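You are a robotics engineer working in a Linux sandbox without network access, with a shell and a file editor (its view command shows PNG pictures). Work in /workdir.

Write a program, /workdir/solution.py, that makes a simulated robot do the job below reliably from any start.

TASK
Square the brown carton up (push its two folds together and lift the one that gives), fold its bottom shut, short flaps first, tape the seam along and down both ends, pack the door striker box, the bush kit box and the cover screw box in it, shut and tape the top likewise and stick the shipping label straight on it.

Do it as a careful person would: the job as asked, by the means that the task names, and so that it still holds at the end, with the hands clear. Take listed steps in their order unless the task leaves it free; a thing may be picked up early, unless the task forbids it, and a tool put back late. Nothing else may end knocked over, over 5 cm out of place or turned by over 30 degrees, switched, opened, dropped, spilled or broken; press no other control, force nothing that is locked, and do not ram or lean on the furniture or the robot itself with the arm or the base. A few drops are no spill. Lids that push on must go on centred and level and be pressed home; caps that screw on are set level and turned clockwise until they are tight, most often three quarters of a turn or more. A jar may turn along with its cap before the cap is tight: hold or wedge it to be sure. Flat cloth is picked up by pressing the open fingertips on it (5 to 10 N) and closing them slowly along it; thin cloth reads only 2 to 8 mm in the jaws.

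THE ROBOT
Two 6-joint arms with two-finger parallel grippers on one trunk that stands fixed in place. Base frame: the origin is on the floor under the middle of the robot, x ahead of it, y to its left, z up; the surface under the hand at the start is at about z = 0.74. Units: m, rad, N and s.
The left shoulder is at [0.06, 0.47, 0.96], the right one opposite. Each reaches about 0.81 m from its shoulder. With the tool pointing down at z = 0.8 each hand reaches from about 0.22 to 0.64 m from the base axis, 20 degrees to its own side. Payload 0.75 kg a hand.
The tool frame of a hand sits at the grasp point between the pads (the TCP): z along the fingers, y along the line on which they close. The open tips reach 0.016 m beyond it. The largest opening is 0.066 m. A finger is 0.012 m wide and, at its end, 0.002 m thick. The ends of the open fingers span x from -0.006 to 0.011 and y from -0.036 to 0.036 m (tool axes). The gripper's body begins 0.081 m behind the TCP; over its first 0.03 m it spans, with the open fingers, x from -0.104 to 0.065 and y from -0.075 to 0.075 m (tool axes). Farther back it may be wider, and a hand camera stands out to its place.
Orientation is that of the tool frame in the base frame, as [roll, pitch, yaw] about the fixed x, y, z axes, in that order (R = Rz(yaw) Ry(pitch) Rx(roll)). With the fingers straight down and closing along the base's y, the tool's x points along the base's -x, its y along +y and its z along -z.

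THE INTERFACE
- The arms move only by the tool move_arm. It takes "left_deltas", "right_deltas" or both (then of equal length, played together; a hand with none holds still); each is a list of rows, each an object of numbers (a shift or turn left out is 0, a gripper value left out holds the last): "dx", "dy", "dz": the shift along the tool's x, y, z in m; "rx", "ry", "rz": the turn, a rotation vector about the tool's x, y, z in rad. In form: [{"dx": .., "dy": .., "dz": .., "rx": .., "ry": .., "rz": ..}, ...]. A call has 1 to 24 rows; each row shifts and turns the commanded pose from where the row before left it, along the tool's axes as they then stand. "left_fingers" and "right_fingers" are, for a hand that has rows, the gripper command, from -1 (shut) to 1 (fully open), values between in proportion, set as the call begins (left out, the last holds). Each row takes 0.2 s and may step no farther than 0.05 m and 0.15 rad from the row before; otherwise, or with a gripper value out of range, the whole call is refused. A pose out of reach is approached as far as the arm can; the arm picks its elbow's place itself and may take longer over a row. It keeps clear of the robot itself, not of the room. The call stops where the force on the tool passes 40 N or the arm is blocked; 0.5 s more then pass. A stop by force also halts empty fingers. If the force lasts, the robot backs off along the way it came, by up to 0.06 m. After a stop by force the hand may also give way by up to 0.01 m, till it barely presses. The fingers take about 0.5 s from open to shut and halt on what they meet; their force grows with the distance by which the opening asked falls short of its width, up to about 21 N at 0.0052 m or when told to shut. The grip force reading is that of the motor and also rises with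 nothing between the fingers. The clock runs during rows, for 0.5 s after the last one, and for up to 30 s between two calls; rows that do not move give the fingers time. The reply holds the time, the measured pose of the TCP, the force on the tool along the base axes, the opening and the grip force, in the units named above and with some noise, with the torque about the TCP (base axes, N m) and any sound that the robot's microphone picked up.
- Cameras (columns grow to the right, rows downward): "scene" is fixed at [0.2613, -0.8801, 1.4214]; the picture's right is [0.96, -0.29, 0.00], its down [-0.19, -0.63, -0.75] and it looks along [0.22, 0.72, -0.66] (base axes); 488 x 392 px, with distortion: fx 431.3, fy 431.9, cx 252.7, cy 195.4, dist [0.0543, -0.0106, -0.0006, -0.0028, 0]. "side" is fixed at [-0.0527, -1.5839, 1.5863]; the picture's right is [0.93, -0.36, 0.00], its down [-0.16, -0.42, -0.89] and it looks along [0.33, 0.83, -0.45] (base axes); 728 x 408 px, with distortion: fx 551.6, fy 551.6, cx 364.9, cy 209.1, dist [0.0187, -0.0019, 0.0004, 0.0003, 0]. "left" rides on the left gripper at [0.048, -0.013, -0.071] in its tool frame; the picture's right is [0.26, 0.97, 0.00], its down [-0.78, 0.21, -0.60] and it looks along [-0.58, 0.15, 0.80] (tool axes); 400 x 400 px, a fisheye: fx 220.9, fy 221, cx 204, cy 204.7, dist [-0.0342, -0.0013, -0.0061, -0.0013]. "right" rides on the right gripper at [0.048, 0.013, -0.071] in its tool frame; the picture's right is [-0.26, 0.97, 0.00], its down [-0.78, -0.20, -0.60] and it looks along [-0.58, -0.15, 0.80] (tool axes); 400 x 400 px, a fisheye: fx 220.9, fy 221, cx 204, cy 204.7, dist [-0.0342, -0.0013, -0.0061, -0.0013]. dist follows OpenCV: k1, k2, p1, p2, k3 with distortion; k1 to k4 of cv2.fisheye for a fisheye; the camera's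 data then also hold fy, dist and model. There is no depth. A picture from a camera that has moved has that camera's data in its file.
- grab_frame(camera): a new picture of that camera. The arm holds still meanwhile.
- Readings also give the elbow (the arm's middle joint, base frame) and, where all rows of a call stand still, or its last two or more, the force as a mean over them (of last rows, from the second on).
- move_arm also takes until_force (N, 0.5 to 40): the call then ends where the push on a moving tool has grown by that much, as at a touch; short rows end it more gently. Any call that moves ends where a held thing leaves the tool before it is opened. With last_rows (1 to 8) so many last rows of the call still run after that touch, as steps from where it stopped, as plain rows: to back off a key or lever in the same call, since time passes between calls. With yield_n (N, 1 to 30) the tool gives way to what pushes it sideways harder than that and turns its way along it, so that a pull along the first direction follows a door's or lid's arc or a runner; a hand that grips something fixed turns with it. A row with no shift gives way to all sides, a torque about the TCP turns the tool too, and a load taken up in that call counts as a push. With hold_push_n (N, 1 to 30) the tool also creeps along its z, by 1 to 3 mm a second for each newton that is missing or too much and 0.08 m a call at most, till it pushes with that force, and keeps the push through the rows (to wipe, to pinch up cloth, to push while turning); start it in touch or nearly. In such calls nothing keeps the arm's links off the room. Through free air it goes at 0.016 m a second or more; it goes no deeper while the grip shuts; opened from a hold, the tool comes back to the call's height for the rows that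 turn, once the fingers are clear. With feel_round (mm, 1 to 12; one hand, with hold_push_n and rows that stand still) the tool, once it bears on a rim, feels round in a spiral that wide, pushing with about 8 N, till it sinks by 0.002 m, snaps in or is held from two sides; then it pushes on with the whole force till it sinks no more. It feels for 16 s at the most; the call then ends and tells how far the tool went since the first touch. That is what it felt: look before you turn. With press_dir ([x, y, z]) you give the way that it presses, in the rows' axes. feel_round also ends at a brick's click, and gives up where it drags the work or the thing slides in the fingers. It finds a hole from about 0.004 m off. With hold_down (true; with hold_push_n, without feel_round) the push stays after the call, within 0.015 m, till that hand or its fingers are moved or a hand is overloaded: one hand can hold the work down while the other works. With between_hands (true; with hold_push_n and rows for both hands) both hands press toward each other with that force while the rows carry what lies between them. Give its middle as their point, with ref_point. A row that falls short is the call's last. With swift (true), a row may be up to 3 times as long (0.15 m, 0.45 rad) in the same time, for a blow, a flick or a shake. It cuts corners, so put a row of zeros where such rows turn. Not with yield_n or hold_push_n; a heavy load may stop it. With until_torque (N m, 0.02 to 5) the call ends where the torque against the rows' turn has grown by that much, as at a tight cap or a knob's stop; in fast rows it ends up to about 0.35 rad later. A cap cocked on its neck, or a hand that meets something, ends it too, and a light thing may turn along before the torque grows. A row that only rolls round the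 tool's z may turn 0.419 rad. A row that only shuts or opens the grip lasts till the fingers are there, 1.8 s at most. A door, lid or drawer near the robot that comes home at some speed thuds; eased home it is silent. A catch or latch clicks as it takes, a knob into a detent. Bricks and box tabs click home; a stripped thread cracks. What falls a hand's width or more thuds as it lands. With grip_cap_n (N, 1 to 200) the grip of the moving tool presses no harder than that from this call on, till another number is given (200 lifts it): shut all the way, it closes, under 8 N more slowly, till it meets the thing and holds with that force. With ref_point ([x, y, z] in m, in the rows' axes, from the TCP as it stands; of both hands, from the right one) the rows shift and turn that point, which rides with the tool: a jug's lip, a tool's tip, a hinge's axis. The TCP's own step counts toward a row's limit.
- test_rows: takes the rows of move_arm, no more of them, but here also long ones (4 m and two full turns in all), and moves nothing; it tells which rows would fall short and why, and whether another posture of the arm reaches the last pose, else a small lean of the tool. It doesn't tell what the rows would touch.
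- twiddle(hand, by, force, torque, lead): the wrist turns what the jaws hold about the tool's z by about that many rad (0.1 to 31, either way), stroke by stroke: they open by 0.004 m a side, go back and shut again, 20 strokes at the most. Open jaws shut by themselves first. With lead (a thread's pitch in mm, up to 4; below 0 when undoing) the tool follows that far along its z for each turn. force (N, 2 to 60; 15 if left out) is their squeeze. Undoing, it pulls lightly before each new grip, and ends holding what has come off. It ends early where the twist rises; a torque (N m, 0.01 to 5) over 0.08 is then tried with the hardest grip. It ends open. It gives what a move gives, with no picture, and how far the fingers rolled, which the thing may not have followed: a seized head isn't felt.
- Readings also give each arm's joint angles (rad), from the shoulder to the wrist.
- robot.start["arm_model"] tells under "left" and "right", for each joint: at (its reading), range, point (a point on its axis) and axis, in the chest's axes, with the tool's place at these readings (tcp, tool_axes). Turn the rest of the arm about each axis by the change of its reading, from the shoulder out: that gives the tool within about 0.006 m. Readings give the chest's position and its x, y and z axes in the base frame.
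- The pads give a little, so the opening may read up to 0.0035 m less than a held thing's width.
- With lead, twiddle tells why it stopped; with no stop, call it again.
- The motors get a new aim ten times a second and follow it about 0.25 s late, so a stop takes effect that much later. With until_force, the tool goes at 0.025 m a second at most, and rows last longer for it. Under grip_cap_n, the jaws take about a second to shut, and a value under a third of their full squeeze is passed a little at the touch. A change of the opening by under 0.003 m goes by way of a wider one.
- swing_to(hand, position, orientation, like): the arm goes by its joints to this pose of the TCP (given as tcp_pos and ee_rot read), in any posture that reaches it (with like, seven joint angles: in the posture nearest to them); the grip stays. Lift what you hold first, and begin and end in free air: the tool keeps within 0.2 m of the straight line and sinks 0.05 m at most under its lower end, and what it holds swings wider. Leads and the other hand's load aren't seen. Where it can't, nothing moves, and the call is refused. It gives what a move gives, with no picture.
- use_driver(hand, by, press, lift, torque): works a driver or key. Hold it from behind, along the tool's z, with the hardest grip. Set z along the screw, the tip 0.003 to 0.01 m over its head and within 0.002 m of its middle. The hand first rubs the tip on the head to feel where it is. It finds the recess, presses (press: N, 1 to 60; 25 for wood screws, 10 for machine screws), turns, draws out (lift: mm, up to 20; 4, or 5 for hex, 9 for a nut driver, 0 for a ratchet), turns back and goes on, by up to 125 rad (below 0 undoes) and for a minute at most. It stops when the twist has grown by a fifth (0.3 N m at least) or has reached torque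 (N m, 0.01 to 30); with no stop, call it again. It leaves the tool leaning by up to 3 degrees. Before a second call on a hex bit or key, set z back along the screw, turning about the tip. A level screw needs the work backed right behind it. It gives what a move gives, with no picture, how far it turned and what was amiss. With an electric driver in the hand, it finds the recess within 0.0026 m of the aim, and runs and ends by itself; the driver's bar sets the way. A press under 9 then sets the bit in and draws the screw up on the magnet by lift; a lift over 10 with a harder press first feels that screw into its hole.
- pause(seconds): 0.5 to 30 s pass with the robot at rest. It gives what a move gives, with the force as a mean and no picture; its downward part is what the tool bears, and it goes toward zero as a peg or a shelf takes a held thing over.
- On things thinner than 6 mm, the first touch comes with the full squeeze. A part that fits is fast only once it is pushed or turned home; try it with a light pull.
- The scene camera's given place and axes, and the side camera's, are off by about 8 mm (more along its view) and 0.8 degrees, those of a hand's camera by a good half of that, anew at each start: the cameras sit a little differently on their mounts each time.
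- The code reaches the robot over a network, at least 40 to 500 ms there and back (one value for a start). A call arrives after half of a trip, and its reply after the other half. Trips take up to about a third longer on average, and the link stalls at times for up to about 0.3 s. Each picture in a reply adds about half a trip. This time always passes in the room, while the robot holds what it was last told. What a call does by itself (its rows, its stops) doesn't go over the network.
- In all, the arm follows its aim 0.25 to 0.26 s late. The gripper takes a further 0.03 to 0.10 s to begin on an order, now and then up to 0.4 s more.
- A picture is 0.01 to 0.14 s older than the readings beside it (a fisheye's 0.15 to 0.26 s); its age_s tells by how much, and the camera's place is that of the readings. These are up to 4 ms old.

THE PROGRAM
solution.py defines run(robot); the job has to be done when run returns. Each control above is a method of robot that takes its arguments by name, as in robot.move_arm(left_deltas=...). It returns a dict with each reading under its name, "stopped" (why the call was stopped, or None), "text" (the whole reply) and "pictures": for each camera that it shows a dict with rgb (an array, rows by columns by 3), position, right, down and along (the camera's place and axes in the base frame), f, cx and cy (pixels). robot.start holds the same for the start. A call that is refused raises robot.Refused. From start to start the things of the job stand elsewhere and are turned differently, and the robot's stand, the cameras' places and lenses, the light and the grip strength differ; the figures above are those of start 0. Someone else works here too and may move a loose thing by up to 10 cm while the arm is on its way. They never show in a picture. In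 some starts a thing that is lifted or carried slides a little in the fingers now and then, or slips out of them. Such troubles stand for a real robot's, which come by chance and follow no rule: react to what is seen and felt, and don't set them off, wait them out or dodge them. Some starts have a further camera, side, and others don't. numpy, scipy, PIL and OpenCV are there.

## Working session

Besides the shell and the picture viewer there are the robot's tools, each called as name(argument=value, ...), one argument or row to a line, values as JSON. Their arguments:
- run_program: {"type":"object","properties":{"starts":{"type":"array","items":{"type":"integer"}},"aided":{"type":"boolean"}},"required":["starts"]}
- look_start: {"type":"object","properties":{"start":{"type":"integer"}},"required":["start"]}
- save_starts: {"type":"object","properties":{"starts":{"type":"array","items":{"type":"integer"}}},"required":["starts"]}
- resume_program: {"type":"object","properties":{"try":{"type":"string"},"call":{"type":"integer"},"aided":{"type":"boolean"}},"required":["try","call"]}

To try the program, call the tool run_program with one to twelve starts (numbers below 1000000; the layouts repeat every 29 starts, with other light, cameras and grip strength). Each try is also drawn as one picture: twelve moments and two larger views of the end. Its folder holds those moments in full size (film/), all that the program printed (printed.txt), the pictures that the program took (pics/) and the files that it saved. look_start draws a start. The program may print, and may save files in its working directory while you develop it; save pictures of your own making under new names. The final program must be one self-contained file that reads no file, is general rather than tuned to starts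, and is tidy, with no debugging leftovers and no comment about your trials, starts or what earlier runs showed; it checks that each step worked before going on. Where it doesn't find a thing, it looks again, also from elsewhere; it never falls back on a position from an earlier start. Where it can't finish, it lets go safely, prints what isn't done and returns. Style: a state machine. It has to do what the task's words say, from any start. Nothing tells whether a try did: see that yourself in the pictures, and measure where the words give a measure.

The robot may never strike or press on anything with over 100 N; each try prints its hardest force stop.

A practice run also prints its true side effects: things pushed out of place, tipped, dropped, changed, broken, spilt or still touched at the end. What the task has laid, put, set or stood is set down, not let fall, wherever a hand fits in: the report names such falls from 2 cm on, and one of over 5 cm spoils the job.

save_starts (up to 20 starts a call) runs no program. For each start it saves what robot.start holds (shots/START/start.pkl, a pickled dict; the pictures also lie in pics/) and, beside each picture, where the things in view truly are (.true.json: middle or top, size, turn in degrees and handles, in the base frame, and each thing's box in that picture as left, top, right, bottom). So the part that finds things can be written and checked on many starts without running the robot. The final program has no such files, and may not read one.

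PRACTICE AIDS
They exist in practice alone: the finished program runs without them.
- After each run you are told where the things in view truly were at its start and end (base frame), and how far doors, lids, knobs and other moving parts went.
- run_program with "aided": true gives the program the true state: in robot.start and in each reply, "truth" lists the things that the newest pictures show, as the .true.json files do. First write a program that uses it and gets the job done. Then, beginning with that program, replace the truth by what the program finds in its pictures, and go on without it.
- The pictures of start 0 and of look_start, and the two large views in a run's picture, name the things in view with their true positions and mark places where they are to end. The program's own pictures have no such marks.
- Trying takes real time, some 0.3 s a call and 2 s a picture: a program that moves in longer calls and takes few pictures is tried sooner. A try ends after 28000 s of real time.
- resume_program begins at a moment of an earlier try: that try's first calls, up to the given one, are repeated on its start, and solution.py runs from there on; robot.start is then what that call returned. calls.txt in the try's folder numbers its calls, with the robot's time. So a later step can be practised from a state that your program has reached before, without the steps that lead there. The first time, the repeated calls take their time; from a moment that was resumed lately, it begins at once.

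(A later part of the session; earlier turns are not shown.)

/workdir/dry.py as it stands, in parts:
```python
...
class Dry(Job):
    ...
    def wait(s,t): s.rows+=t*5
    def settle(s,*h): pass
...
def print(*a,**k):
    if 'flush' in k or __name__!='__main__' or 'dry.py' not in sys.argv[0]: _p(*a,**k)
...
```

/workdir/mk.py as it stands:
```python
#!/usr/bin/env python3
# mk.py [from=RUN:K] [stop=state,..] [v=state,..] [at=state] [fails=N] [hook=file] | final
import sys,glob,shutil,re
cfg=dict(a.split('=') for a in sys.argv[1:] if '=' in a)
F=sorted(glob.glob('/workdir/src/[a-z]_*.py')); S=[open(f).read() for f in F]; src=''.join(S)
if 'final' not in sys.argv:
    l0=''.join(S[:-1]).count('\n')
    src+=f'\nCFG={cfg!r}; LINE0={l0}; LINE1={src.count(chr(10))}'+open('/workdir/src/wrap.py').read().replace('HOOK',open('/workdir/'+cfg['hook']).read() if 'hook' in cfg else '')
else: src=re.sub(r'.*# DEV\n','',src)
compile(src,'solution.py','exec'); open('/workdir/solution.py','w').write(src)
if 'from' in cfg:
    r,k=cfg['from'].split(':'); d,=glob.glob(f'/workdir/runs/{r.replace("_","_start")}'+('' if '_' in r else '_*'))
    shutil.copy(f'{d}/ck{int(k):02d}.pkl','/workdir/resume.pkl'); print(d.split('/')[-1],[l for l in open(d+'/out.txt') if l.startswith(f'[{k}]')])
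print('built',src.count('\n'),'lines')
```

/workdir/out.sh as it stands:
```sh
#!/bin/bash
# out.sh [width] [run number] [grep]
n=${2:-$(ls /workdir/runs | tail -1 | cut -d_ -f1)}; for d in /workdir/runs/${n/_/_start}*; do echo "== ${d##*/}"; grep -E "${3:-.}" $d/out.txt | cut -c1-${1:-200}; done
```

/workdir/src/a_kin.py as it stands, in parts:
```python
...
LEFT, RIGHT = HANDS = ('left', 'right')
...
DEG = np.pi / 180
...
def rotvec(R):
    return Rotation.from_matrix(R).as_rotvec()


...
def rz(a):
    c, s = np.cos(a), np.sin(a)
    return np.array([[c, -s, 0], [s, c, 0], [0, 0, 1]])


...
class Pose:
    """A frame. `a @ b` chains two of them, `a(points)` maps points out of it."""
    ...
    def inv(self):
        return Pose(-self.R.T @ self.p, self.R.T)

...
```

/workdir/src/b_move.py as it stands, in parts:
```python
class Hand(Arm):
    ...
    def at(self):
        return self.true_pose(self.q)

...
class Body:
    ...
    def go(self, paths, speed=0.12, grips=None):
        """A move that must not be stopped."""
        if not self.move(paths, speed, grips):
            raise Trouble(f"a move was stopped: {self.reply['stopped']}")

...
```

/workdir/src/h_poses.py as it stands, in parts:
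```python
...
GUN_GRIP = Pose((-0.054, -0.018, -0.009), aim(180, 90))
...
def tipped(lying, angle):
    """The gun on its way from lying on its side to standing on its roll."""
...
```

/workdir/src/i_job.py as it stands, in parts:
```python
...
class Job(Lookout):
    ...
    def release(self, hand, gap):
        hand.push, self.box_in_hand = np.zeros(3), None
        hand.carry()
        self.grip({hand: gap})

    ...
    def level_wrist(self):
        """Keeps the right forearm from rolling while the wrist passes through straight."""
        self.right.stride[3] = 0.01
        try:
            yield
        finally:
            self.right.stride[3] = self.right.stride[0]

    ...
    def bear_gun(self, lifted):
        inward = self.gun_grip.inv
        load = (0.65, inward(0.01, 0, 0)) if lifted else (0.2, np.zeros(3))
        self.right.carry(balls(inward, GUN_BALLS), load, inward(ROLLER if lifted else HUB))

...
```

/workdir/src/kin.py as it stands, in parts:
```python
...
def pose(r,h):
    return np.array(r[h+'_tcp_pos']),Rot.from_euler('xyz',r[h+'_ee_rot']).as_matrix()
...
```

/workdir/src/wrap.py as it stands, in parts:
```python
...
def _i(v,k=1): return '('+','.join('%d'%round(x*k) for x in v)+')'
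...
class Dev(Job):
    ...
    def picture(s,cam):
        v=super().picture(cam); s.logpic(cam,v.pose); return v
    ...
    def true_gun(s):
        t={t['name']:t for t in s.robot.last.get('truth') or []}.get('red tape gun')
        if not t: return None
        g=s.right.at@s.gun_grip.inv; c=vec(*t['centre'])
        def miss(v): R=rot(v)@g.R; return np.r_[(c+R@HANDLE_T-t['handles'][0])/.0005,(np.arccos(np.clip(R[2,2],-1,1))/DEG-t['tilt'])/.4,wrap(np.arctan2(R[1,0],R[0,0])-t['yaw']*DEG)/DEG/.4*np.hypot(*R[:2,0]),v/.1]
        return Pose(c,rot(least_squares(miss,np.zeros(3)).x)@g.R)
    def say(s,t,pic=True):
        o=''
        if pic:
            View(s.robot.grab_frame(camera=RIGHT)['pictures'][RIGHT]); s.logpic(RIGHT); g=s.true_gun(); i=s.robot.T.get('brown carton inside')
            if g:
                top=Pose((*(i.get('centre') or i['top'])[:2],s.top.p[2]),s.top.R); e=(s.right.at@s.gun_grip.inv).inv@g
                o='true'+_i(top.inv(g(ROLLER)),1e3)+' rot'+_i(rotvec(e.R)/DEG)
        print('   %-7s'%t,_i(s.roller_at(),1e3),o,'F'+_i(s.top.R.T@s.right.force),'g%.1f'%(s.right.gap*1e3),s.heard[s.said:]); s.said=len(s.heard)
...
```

```bash
cd /workdir
for r in 067 068 069 070 071 074; do grep -A12 'take_gun #' runs/${r}_start18/out.txt | cut -c1-110 | head -12; done 2>/dev/null | head -30; grep -E '^ *(24[0-9]|250)\b' runs/077_start36/calls.txt; head -c 600 runs/077_start36/calls.txt; ls runs/077_start36 | head -40
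```

```text
[9] take_gun #194 t408 r137
  #195 L415 r(454,-238,1020)e(0,-1,0)F(0,0,-2)g65.8
  #196 L419 r(428,-442,850)e(25,58,35)F(6,0,-2)g65.8
  #197 L419 r(428,-442,850)e(0,1,0)F(5,2,-2)g65.8
  #199 measure tape gun True (479,-418) 9 err (-5,-2)-0.9
  #200 L429 r(429,-445,760)e(-1,2,-1)F(2,0,1)g50.0
  #201 L430 r(429,-445,760)e(-1,1,-1)F(0,0,1)g50.0
  #202 L430 r(429,-445,760)e(-2,0,-1)F(-2,1,1)g50.0
  #203 L431 r(429,-445,760)e(-2,-1,-1)F(-1,2,4)g21.7
  #204 L437 r(570,-610,759)e(0,-2,3)F(-7,2,0)g21.7
  #205 L439 r(492,-553,853)e(1,0,-1)F(2,-2,0)g21.7
  #206 L441 r(492,-553,883)e(1,1,1)F(2,-1,-10)g21.7
[19] take_gun #414 t897 r122
  #419 measure tape gun True (479,-421) 11 err (-4,-2)-1.2
[20] tape_seam #424 t927 r166
  #428 L465 r(520,-337,920)e(-3,4,1)F(5,-3,-8)g21.7 heard: rip
  #429 L470 r(520,-337,960)e(-2,4,2)F(5,-4,-8)g21.7 heard: rip
  #431 L473 r(467,-239,1041)e(0,1,-2)F(2,0,3)g21.7 heard: rip
   land [-0.0011 -0.0996  0.0108]
  #432 L477 r(419,-150,1041)e(-2,0,-2)F(-2,-4,3)g21.7 heard: rip, rip
   mid [-0.0025  0.0014  0.0099]
  #436 L482 r(352,-24,1052)e(0,1,-3)F(-1,-4,2)g21.7 heard: rip, rip, rip
   end [-0.001   0.1032  0.0088]
  #437 L484 r(258,151,976)e(1,-2,0)F(0,-9,-3)g21.7 heard: rip
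240 404.6 s move_arm
241 410.0 s move_arm
242 412.6 s move_arm
243 413.6 s pause
244 413.7 s grab_frame
245 417.0 s move_arm
246 418.0 s move_arm
247 422.2 s move_arm
248 426.5 s move_arm
249 427.7 s move_arm
250 432.5 s move_arm
1 0.8 s move_arm
2 2.6 s move_arm
3 6.2 s move_arm
4 6.2 s grab_frame
5 9.7 s move_arm
6 10.8 s pause
7 10.8 s grab_frame
8 13.7 s move_arm
9 14.7 s pause
10 14.8 s grab_frame
11 19.9 s move_arm
12 20.9 s pause
13 21.0 s grab_frame
14 25.0 s swing_to
15 26.1 s pause
16 26.1 s grab_frame
17 31.6 s move_arm
18 35.0 s move_arm
19 36.0 s pause
20 36.1 s grab_frame
21 41.6 s move_arm
22 43.5 s move_arm
23 44.6 s pause
24 44.7 s grab_frame
25 49.8 s move_arm
26 50.8 s pause
27 50.9 s grab_frame
28 54.9 s swing_to
29 57.6 s move_arm
30 58.7 s pause
31 58.8 s grab_frame
32 61.0 s move_arm
33 62.1 s pacalls.txt
ck01.pkl
ck02.pkl
ck03.pkl
ck04.pkl
ck05.pkl
ck06.pkl
ck07.pkl
ck08.pkl
ck09.pkl
ck10.pkl
ck11.pkl
ck12.pkl
ck13.pkl
ck14.pkl
ck15.pkl
ck16.pkl
ck17.pkl
film
film.png
log.pkl
out.txt
pics
printed.txt
solution.py
```

```bash
cd /workdir && export OMP_NUM_THREADS=1 && cp hook.py old/hook_081.py && cat > hook.py <<'E'
    def exp(s):
        right, lying, grip = s.right, s.tipping_place, s.gun_grip; s.heard=''
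        s.go({right: [tipped(lying, 90) @ grip + Z * 0.03, tipped(lying, 90) @ grip]}, 0.08); s.bear_gun(False)
        with s.level_wrist(): s.go({right: [tipped(lying, a) @ grip for a in range(80, -1, -10)]}, 0.08)
        def tell(t):
            s.wait(.5); s.picture(RIGHT); g=s.true_gun(); print(t,'gap %.1f'%(right.gap*1e3),'grip',s.reply['right_grip_force'],'tcp in gun',_i(g.inv(right.at.p),1e3),'rot',_i(rotvec((right.at@GUN_GRIP.inv).R.T@g.R)/DEG)); return g
        home=tell('as is')
        for dx,dy,dz,a in ((0,0,0,0),(.004,0,0,0),(.008,0,0,0),(-.006,0,0,0),(-.015,0,0,0),(0,0,.004,0),(0,0,.009,0),(0,0,-.002,0),(0,0,0,6),(0,0,0,-6),(0,.005,0,0)):
            s.release(right,.05); p=home@Pose(GUN_GRIP.p+(dx,dy,dz),rz(a*DEG)@GUN_GRIP.R); s.go({right:[p+Z*.015,p]},.06); s.settle(right); s.grip({right:0}); home=tell((dx,dy,dz,a))
E
./mk.py from=077_36:15 at=exp hook=hook.py skip=2
```

```text
077_start36 ['[15] put_gun_back #275 t476 r543\n']
built 2228 lines
```

resume_program(
  try="077_start36",
  call=275,
  aided=true,
)

```text
start 36: the program ran to its end; ended at 569 s after 85 calls; force stops 0; side effects: sp gun is still touched; picture: runs/082_start36/film.png
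truly, at the start (base frame, m): brown carton middle [0.511, -0.05, 0.742], turned -91.0 degrees; door striker box middle [0.326, 0.18, 0.761], turned 179.0 degrees; brown carton inside top [0.467, -0.049, 0.818], turned -91.0 degrees; bush kit box middle [0.449, 0.121, 0.758], turned 2.0 degrees; cover screw box middle [0.612, 0.145, 0.755], turned -166.0 degrees; shipping label middle [0.541, 0.253, 0.815], turned -77.0 degrees; label feeder middle [0.573, 0.261, 0.777], turned -77.0 degrees; brown carton front bottom flap middle [0.423, -0.048, 0.742], turned to 0.0 degrees (shut 90.0, open 0.0); brown carton left bottom flap middle [0.427, -0.013, 0.748], turned to 0.0 degrees (shut 90.0, open 0.0); brown carton back bottom flap middle [0.42, -0.198, 0.751], turned to 0.0 degrees (shut 90.0, open 0.0); brown carton right bottom flap middle [0.423, -0.233, 0.744], turned to -0.0 degrees (shut 90.0, open 0.0); brown carton left wall middle [0.512, -0.015, 0.748], turned to 2.0 degrees (shut 90.0, open 0.0); brown carton back wall middle [0.508, -0.2, 0.751], turned to 178.0 degrees (shut 90.0, open 0.0); brown carton right wall middle [0.508, -0.235, 0.744], turned to 2.0 degrees (shut 90.0, open 0.0)
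truly, at the end (base frame, m): brown carton middle [0.305, -0.127, 0.866], turned -58.0 degrees; door striker box middle [0.292, 0.264, 0.761], turned 90.0 degrees; brown carton inside top [0.37, -0.086, 0.911], turned -58.0 degrees; bush kit box middle [0.392, 0.304, 0.758], turned -90.0 degrees; cover screw box middle [0.468, 0.359, 0.755], turned 78.0 degrees; shipping label middle [0.541, 0.253, 0.815], turned -77.0 degrees; red tape gun middle [0.561, -0.536, 0.769], turned 74.0 degrees; brown carton back bottom flap middle [0.406, -0.07, 0.917], turned to 90.2 degrees (shut 90.0, open 0.0); brown carton left bottom flap middle [0.332, -0.027, 0.913], turned to 89.9 degrees (shut 90.0, open 0.0); brown carton back wall middle [0.439, -0.05, 0.866], turned to 92.2 degrees (shut 90.0, open 0.0); brown carton front bottom flap middle [0.338, -0.107, 0.917], turned to 90.2 degrees (shut 90.0, open 0.0); brown carton right bottom flap middle [0.412, -0.15, 0.913], turned to 89.9 degrees (shut 90.0, open 0.0); brown carton left wall middle [0.313, 0.006, 0.866], turned to 87.8 degrees (shut 90.0, open 0.0); brown carton right wall middle [0.432, -0.183, 0.866], turned to 87.8 degrees (shut 90.0, open 0.0); brown carton back top flap middle [0.439, -0.05, 0.778], turned to 0.0 degrees (shut 90.0, open 0.0); brown carton front top flap middle [0.306, -0.126, 0.778], turned to 1.2 degrees (shut 90.0, open 0.0)
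truly, parts that move: brown carton front bottom flap turns from 90 (shut) to 0 (open) degrees: 0 at the start, 0 to 90.2 on the way, 90.2 at the end; brown carton left bottom flap turns from 90 (shut) to 0 (open) degrees: 0 at the start, 0 to 89.9 on the way, 89.9 at the end; brown carton back bottom flap turns from 90 (shut) to 0 (open) degrees: 0 at the start, 0 to 90.2 on the way, 90.2 at the end; brown carton right bottom flap turns from 90 (shut) to 0 (open) degrees: -0 at the start, -0 to 89.9 on the way, 89.9 at the end; brown carton left wall turns from 90 (shut) to 0 (open) degrees: 2 at the start, 2 to 87.8 on the way, 87.8 at the end; brown carton back wall turns from 90 (shut) to 0 (open) degrees: 178 at the start, 92.2 to 178 on the way, 92.2 at the end; brown carton right wall turns from 90 (shut) to 0 (open) degrees: 2 at the start, 2 to 87.8 on the way, 87.8 at the end; brown carton back top flap turns from 90 (shut) to 0 (open) degrees: 0 at the start, 0 to 0 on the way, 0 at the end
```

```bash
cd /workdir && ./out.sh | grep -v ' L7'; ./pv.py 082 4 0.9 276-300
```

```text
== 082_start36
[15] exp #275 t484 r0
as is gap 21.9 grip 23.9 tcp in gun (-60,-18,-10) rot (2,3,1)
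(0, 0, 0, 0) gap 21.9 grip 24.0 tcp in gun (-53,-19,-11) rot (0,1,-1)
(0.004, 0, 0, 0) gap 21.9 grip 24.3 tcp in gun (-50,-18,-10) rot (0,0,0)
(0.008, 0, 0, 0) gap 21.9 grip 24.2 tcp in gun (-47,-19,-11) rot (0,0,1)
(-0.006, 0, 0, 0) gap 21.9 grip 23.3 tcp in gun (-61,-19,-11) rot (0,0,-1)
(-0.015, 0, 0, 0) gap 21.9 grip 23.9 tcp in gun (-71,-19,-12) rot (0,0,-1)
(0, 0, 0.004, 0) gap 21.9 grip 23.6 tcp in gun (-54,-18,-8) rot (0,0,0)
(0, 0, 0.009, 0) gap 21.9 grip 23.7 tcp in gun (-53,-18,-1) rot (0,0,0)
(0, 0, -0.002, 0) gap 21.9 grip 24.1 tcp in gun (-53,-19,-11) rot (0,0,0)
(0, 0, 0, 6) gap 23.1 grip 24.2 tcp in gun (-54,-19,-11) rot (0,0,-7)
(0, 0, 0, -6) gap 22.8 grip 24.0 tcp in gun (-55,-18,-9) rot (0,0,6)
(0, 0.005, 0, 0) gap 21.9 grip 23.6 tcp in gun (-55,-19,-10) rot (0,0,-2)
END t569 r67
```

View /workdir/v/m.png

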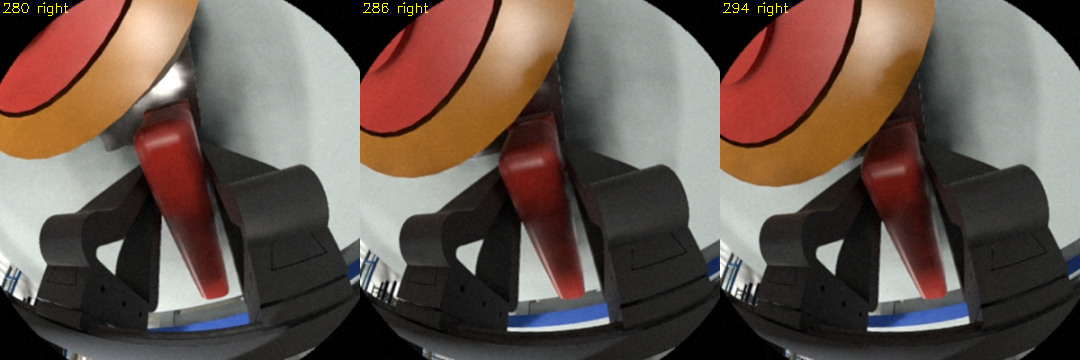

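```bash
cd /workdir
for s in 29 33 54 36 38 51; do grep -B3 'take_gun #' runs/077_start$s/out.txt | grep -E 'carton|l\(' | cut -c1-190; done
```

```text
  #235 L419 l(334,-27,937)e(5,0,5)F(2,-2,13)g65.3 r(464,-276,979)e(-1,2,-1)F(-1,0,-3)g7.0
  #239 carton True (375,-95) 31.8 op92 (85,90,86,90) | T yaw-58 tilt90 bbf=84.3 fbf=86 ftf=1.2 in[0.371,-0.094,0.911] lbf=89.6 lw=87.6 rbf=89.6 rw=87.6
  #464 L419 l(339,-18,864)e(7,2,2)F(3,0,13)g65.3 r(459,-272,906)e(0,0,-1)F(0,-1,-4)g7.4
  #468 carton True (379,-88) 28.8 op88 (85,90,85,90) | T yaw-61 tilt90 bbf=90 btf=87.2 fbf=90 ftf=86.1 in[0.376,-0.087,0.748] lbf=89.7 ltf=89.6 lw=87.8 rbf=89.7 rtf=89.6
  #214 L419 l(340,-21,937)e(4,1,2)F(1,-1,13)g65.2 r(461,-274,979)e(1,0,-3)F(0,0,-3)g8.8
  #218 carton True (380,-89) 29.6 op92 (86,90,86,90) | T yaw-61 tilt90 bbf=86.2 fbf=86.8 in[0.381,-0.089,0.911] lbf=89.6 lw=88.1 rbf=89.6 rw=88.1
  #431 L419 l(336,-21,864)e(5,2,2)F(2,0,13)g65.5 r(457,-274,906)e(0,-1,-2)F(0,0,-3)g8.8
  #435 carton True (375,-87) 28.8 op88 (85,90,85,90) | T yaw-61 tilt90 bbf=90 btf=87.6 fbf=90 ftf=86.3 in[0.376,-0.088,0.748] lbf=89.7 ltf=89.6 lw=88 rbf=89.7 rtf=89.6
  #196 L419 l(338,-20,937)e(4,0,3)F(2,-2,13)g64.8 r(462,-272,979)e(0,1,-2)F(-1,0,-3)g9.0
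  #200 carton True (379,-86) 30.2 op91 (86,90,87,90) | T yaw-60 tilt90 bbf=86.5 fbf=87.4 in[0.374,-0.085,0.911] lbf=89.6 lw=88.6 rbf=89.5 rw=88.6
  #419 L419 l(337,-17,864)e(4,1,3)F(3,-3,12)g65.2 r(461,-268,906)e(-1,0,-2)F(0,1,-2)g7.6
  #423 carton True (380,-84) 29.9 op88 (86,90,86,90) | T yaw-60 tilt90 bbf=90 btf=86.5 fbf=90 ftf=85.5 in[0.375,-0.083,0.748] lbf=89.7 ltf=89.5 lw=88.6 rtf=89.5 rw=88.6
  #237 L419 l(335,-25,937)e(5,1,3)F(1,0,12)g64.8 r(464,-274,979)e(-1,1,-1)F(0,2,-4)g7.2
  #241 carton True (376,-94) 32.0 op91 (85,90,86,90) | T yaw-58 tilt90 bbf=87.2 fbf=88.2 ftf=1.6 in[0.371,-0.089,0.911] lbf=89.6 lw=87.9 rbf=89.6 rw=87.9
  #194 L419 l(336,-24,937)e(4,1,3)F(2,-2,14)g64.9 r(462,-275,979)e(-2,0,-2)F(0,0,-2)g8.8
  #198 carton True (375,-93) 30.3 op91 (85,90,85,90) | T yaw-60 tilt90 bbf=87.2 fbf=88.4 in[0.377,-0.093,0.911] lbf=89.6 lw=88.5 rbf=89.6 rw=88.5
  #229 L419 l(337,-21,937)e(3,0,4)F(2,-2,14)g65.0 r(468,-269,979)e(2,2,-2)F(-1,0,-2)g7.0
  #233 carton True (382,-93) 32.6 op87 (85,90,85,90) | T yaw-58 tilt90 bbf=82.6 fbf=84.2 ftf=1 in[0.381,-0.104,0.911] lbf=89.5 lw=92.4 rbf=89.6 rw=92.4
  #489 L419 l(330,-21,864)e(5,2,1)F(2,0,12)g65.3 r(461,-269,906)e(2,-3,-3)F(0,0,-2)g7.0
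  #493 carton True (374,-87) 32.6 op92 (86,90,86,90) | T yaw-58 tilt90 bbf=90 btf=85.7 ftf=84.5 ltf=89.6 lw=92.2 rbf=89.7 rtf=89.6 rw=92.2
```

```bash
cd /workdir && wc -l src/*.py
```

```text
   245 src/a_kin.py
   127 src/b_move.py
    34 src/base0.py
    49 src/bot0.py
    72 src/c_cam.py
    35 src/cam0.py
    12 src/crop.py
   183 src/d_room.py
    85 src/e_shapes.py
   273 src/f_see.py
    32 src/fitcal.py
   176 src/g_look.py
   219 src/h_poses.py
   733 src/i_job.py
    52 src/kin.py
    58 src/lab.py
    87 src/lib0.py
    15 src/mont.py
    19 src/plan_view.py
    24 src/plotlay.py
    63 src/pnp.py
    11 src/why.py
   105 src/wrap.py
  2709 total
```

```bash
cd /workdir && cat mk.py ed.py sum.sh out.sh && ls
```

```text
#!/usr/bin/env python3
# mk.py [from=RUN:K] [stop=state,..] [v=state,..] [at=state] [fails=N] [hook=file] | final
import sys,glob,shutil,re
cfg=dict(a.split('=') for a in sys.argv[1:] if '=' in a)
F=sorted(glob.glob('/workdir/src/[a-z]_*.py')); S=[open(f).read() for f in F]; src=''.join(S)
if 'final' not in sys.argv:
    l0=''.join(S[:-1]).count('\n')
    src+=f'\nCFG={cfg!r}; LINE0={l0}; LINE1={src.count(chr(10))}'+open('/workdir/src/wrap.py').read().replace('HOOK',open('/workdir/'+cfg['hook']).read() if 'hook' in cfg else '')
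else: src=re.sub(r'.*# DEV\n','',src)
compile(src,'solution.py','exec'); open('/workdir/solution.py','w').write(src)
if 'from' in cfg:
    r,k=cfg['from'].split(':'); d,=glob.glob(f'/workdir/runs/{r.replace("_","_start")}'+('' if '_' in r else '_*'))
    shutil.copy(f'{d}/ck{int(k):02d}.pkl','/workdir/resume.pkl'); print(d.split('/')[-1],[l for l in open(d+'/out.txt') if l.startswith(f'[{k}]')])
print('built',src.count('\n'),'lines')
def sub(f,*pairs):
    import glob
    p=glob.glob('/workdir/src/'+f+'_*.py')[0] if len(f)==1 else '/workdir/'+f; s=open(p).read()
    for a,b in zip(pairs[::2],pairs[1::2]):
        if s.count(a)!=1: raise SystemExit(f'{f}: {s.count(a)} matches for {a[:70]!r}')
        s=s.replace(a,b)
    open(p,'w').write(s)
def fn(f,name,text):
    """replace a function/method by name"""
    import glob,re
    p=glob.glob('/workdir/src/'+f+'_*.py')[0]; L=open(p).read().split('\n')
    idx=[i for i,l in enumerate(L) if re.match(r'(    )?def '+name+r'\(',l)]
    if len(idx)!=1: raise SystemExit(f'{name}: {len(idx)} defs')
    i=idx[0]; ind=len(L[i])-len(L[i].lstrip()); k=i+1
    while k<len(L) and (not L[k].strip() or len(L[k])-len(L[k].lstrip())>ind): k+=1
    while not L[k-1].strip(): k-=1
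    new=text.strip('\n').split('\n') if text.strip() else []
    if not new: k+=1 if ind else 2
    open(p,'w').write('\n'.join(L[:i]+new+L[k:]))
#!/bin/bash
# sum.sh RUN : one block per start: troubles, last state, end
for d in runs/$1_*; do echo "== ${d#runs/} $(grep '^\[' $d/out.txt | grep -v trouble | tail -1) $(grep ^END $d/out.txt)"; grep -E '^[a-zA-Z_]+: |^   at |stopped|thud|REFUSED' $d/out.txt | cut -c1-${2:-170} | head -${3:-8}; done
#!/bin/bash
# out.sh [width] [run number] [grep]
n=${2:-$(ls /workdir/runs | tail -1 | cut -d_ -f1)}; for d in /workdir/runs/${n/_/_start}*; do echo "== ${d##*/}"; grep -E "${3:-.}" $d/out.txt | cut -c1-${1:-200}; done
cal.pkl
dry.py
ed.py
exp.py
exp_far.py
exp_flip.py
exp_putback.py
exp_stroke.py
exp_stroke2.py
exp_tape.py
hook.py
last.sh
mk.py
old
out.sh
pics
pv.py
resume.pkl
runs
shots
solution.py
src
start0
sum.sh
tapes.py
truth.pkl
v
```

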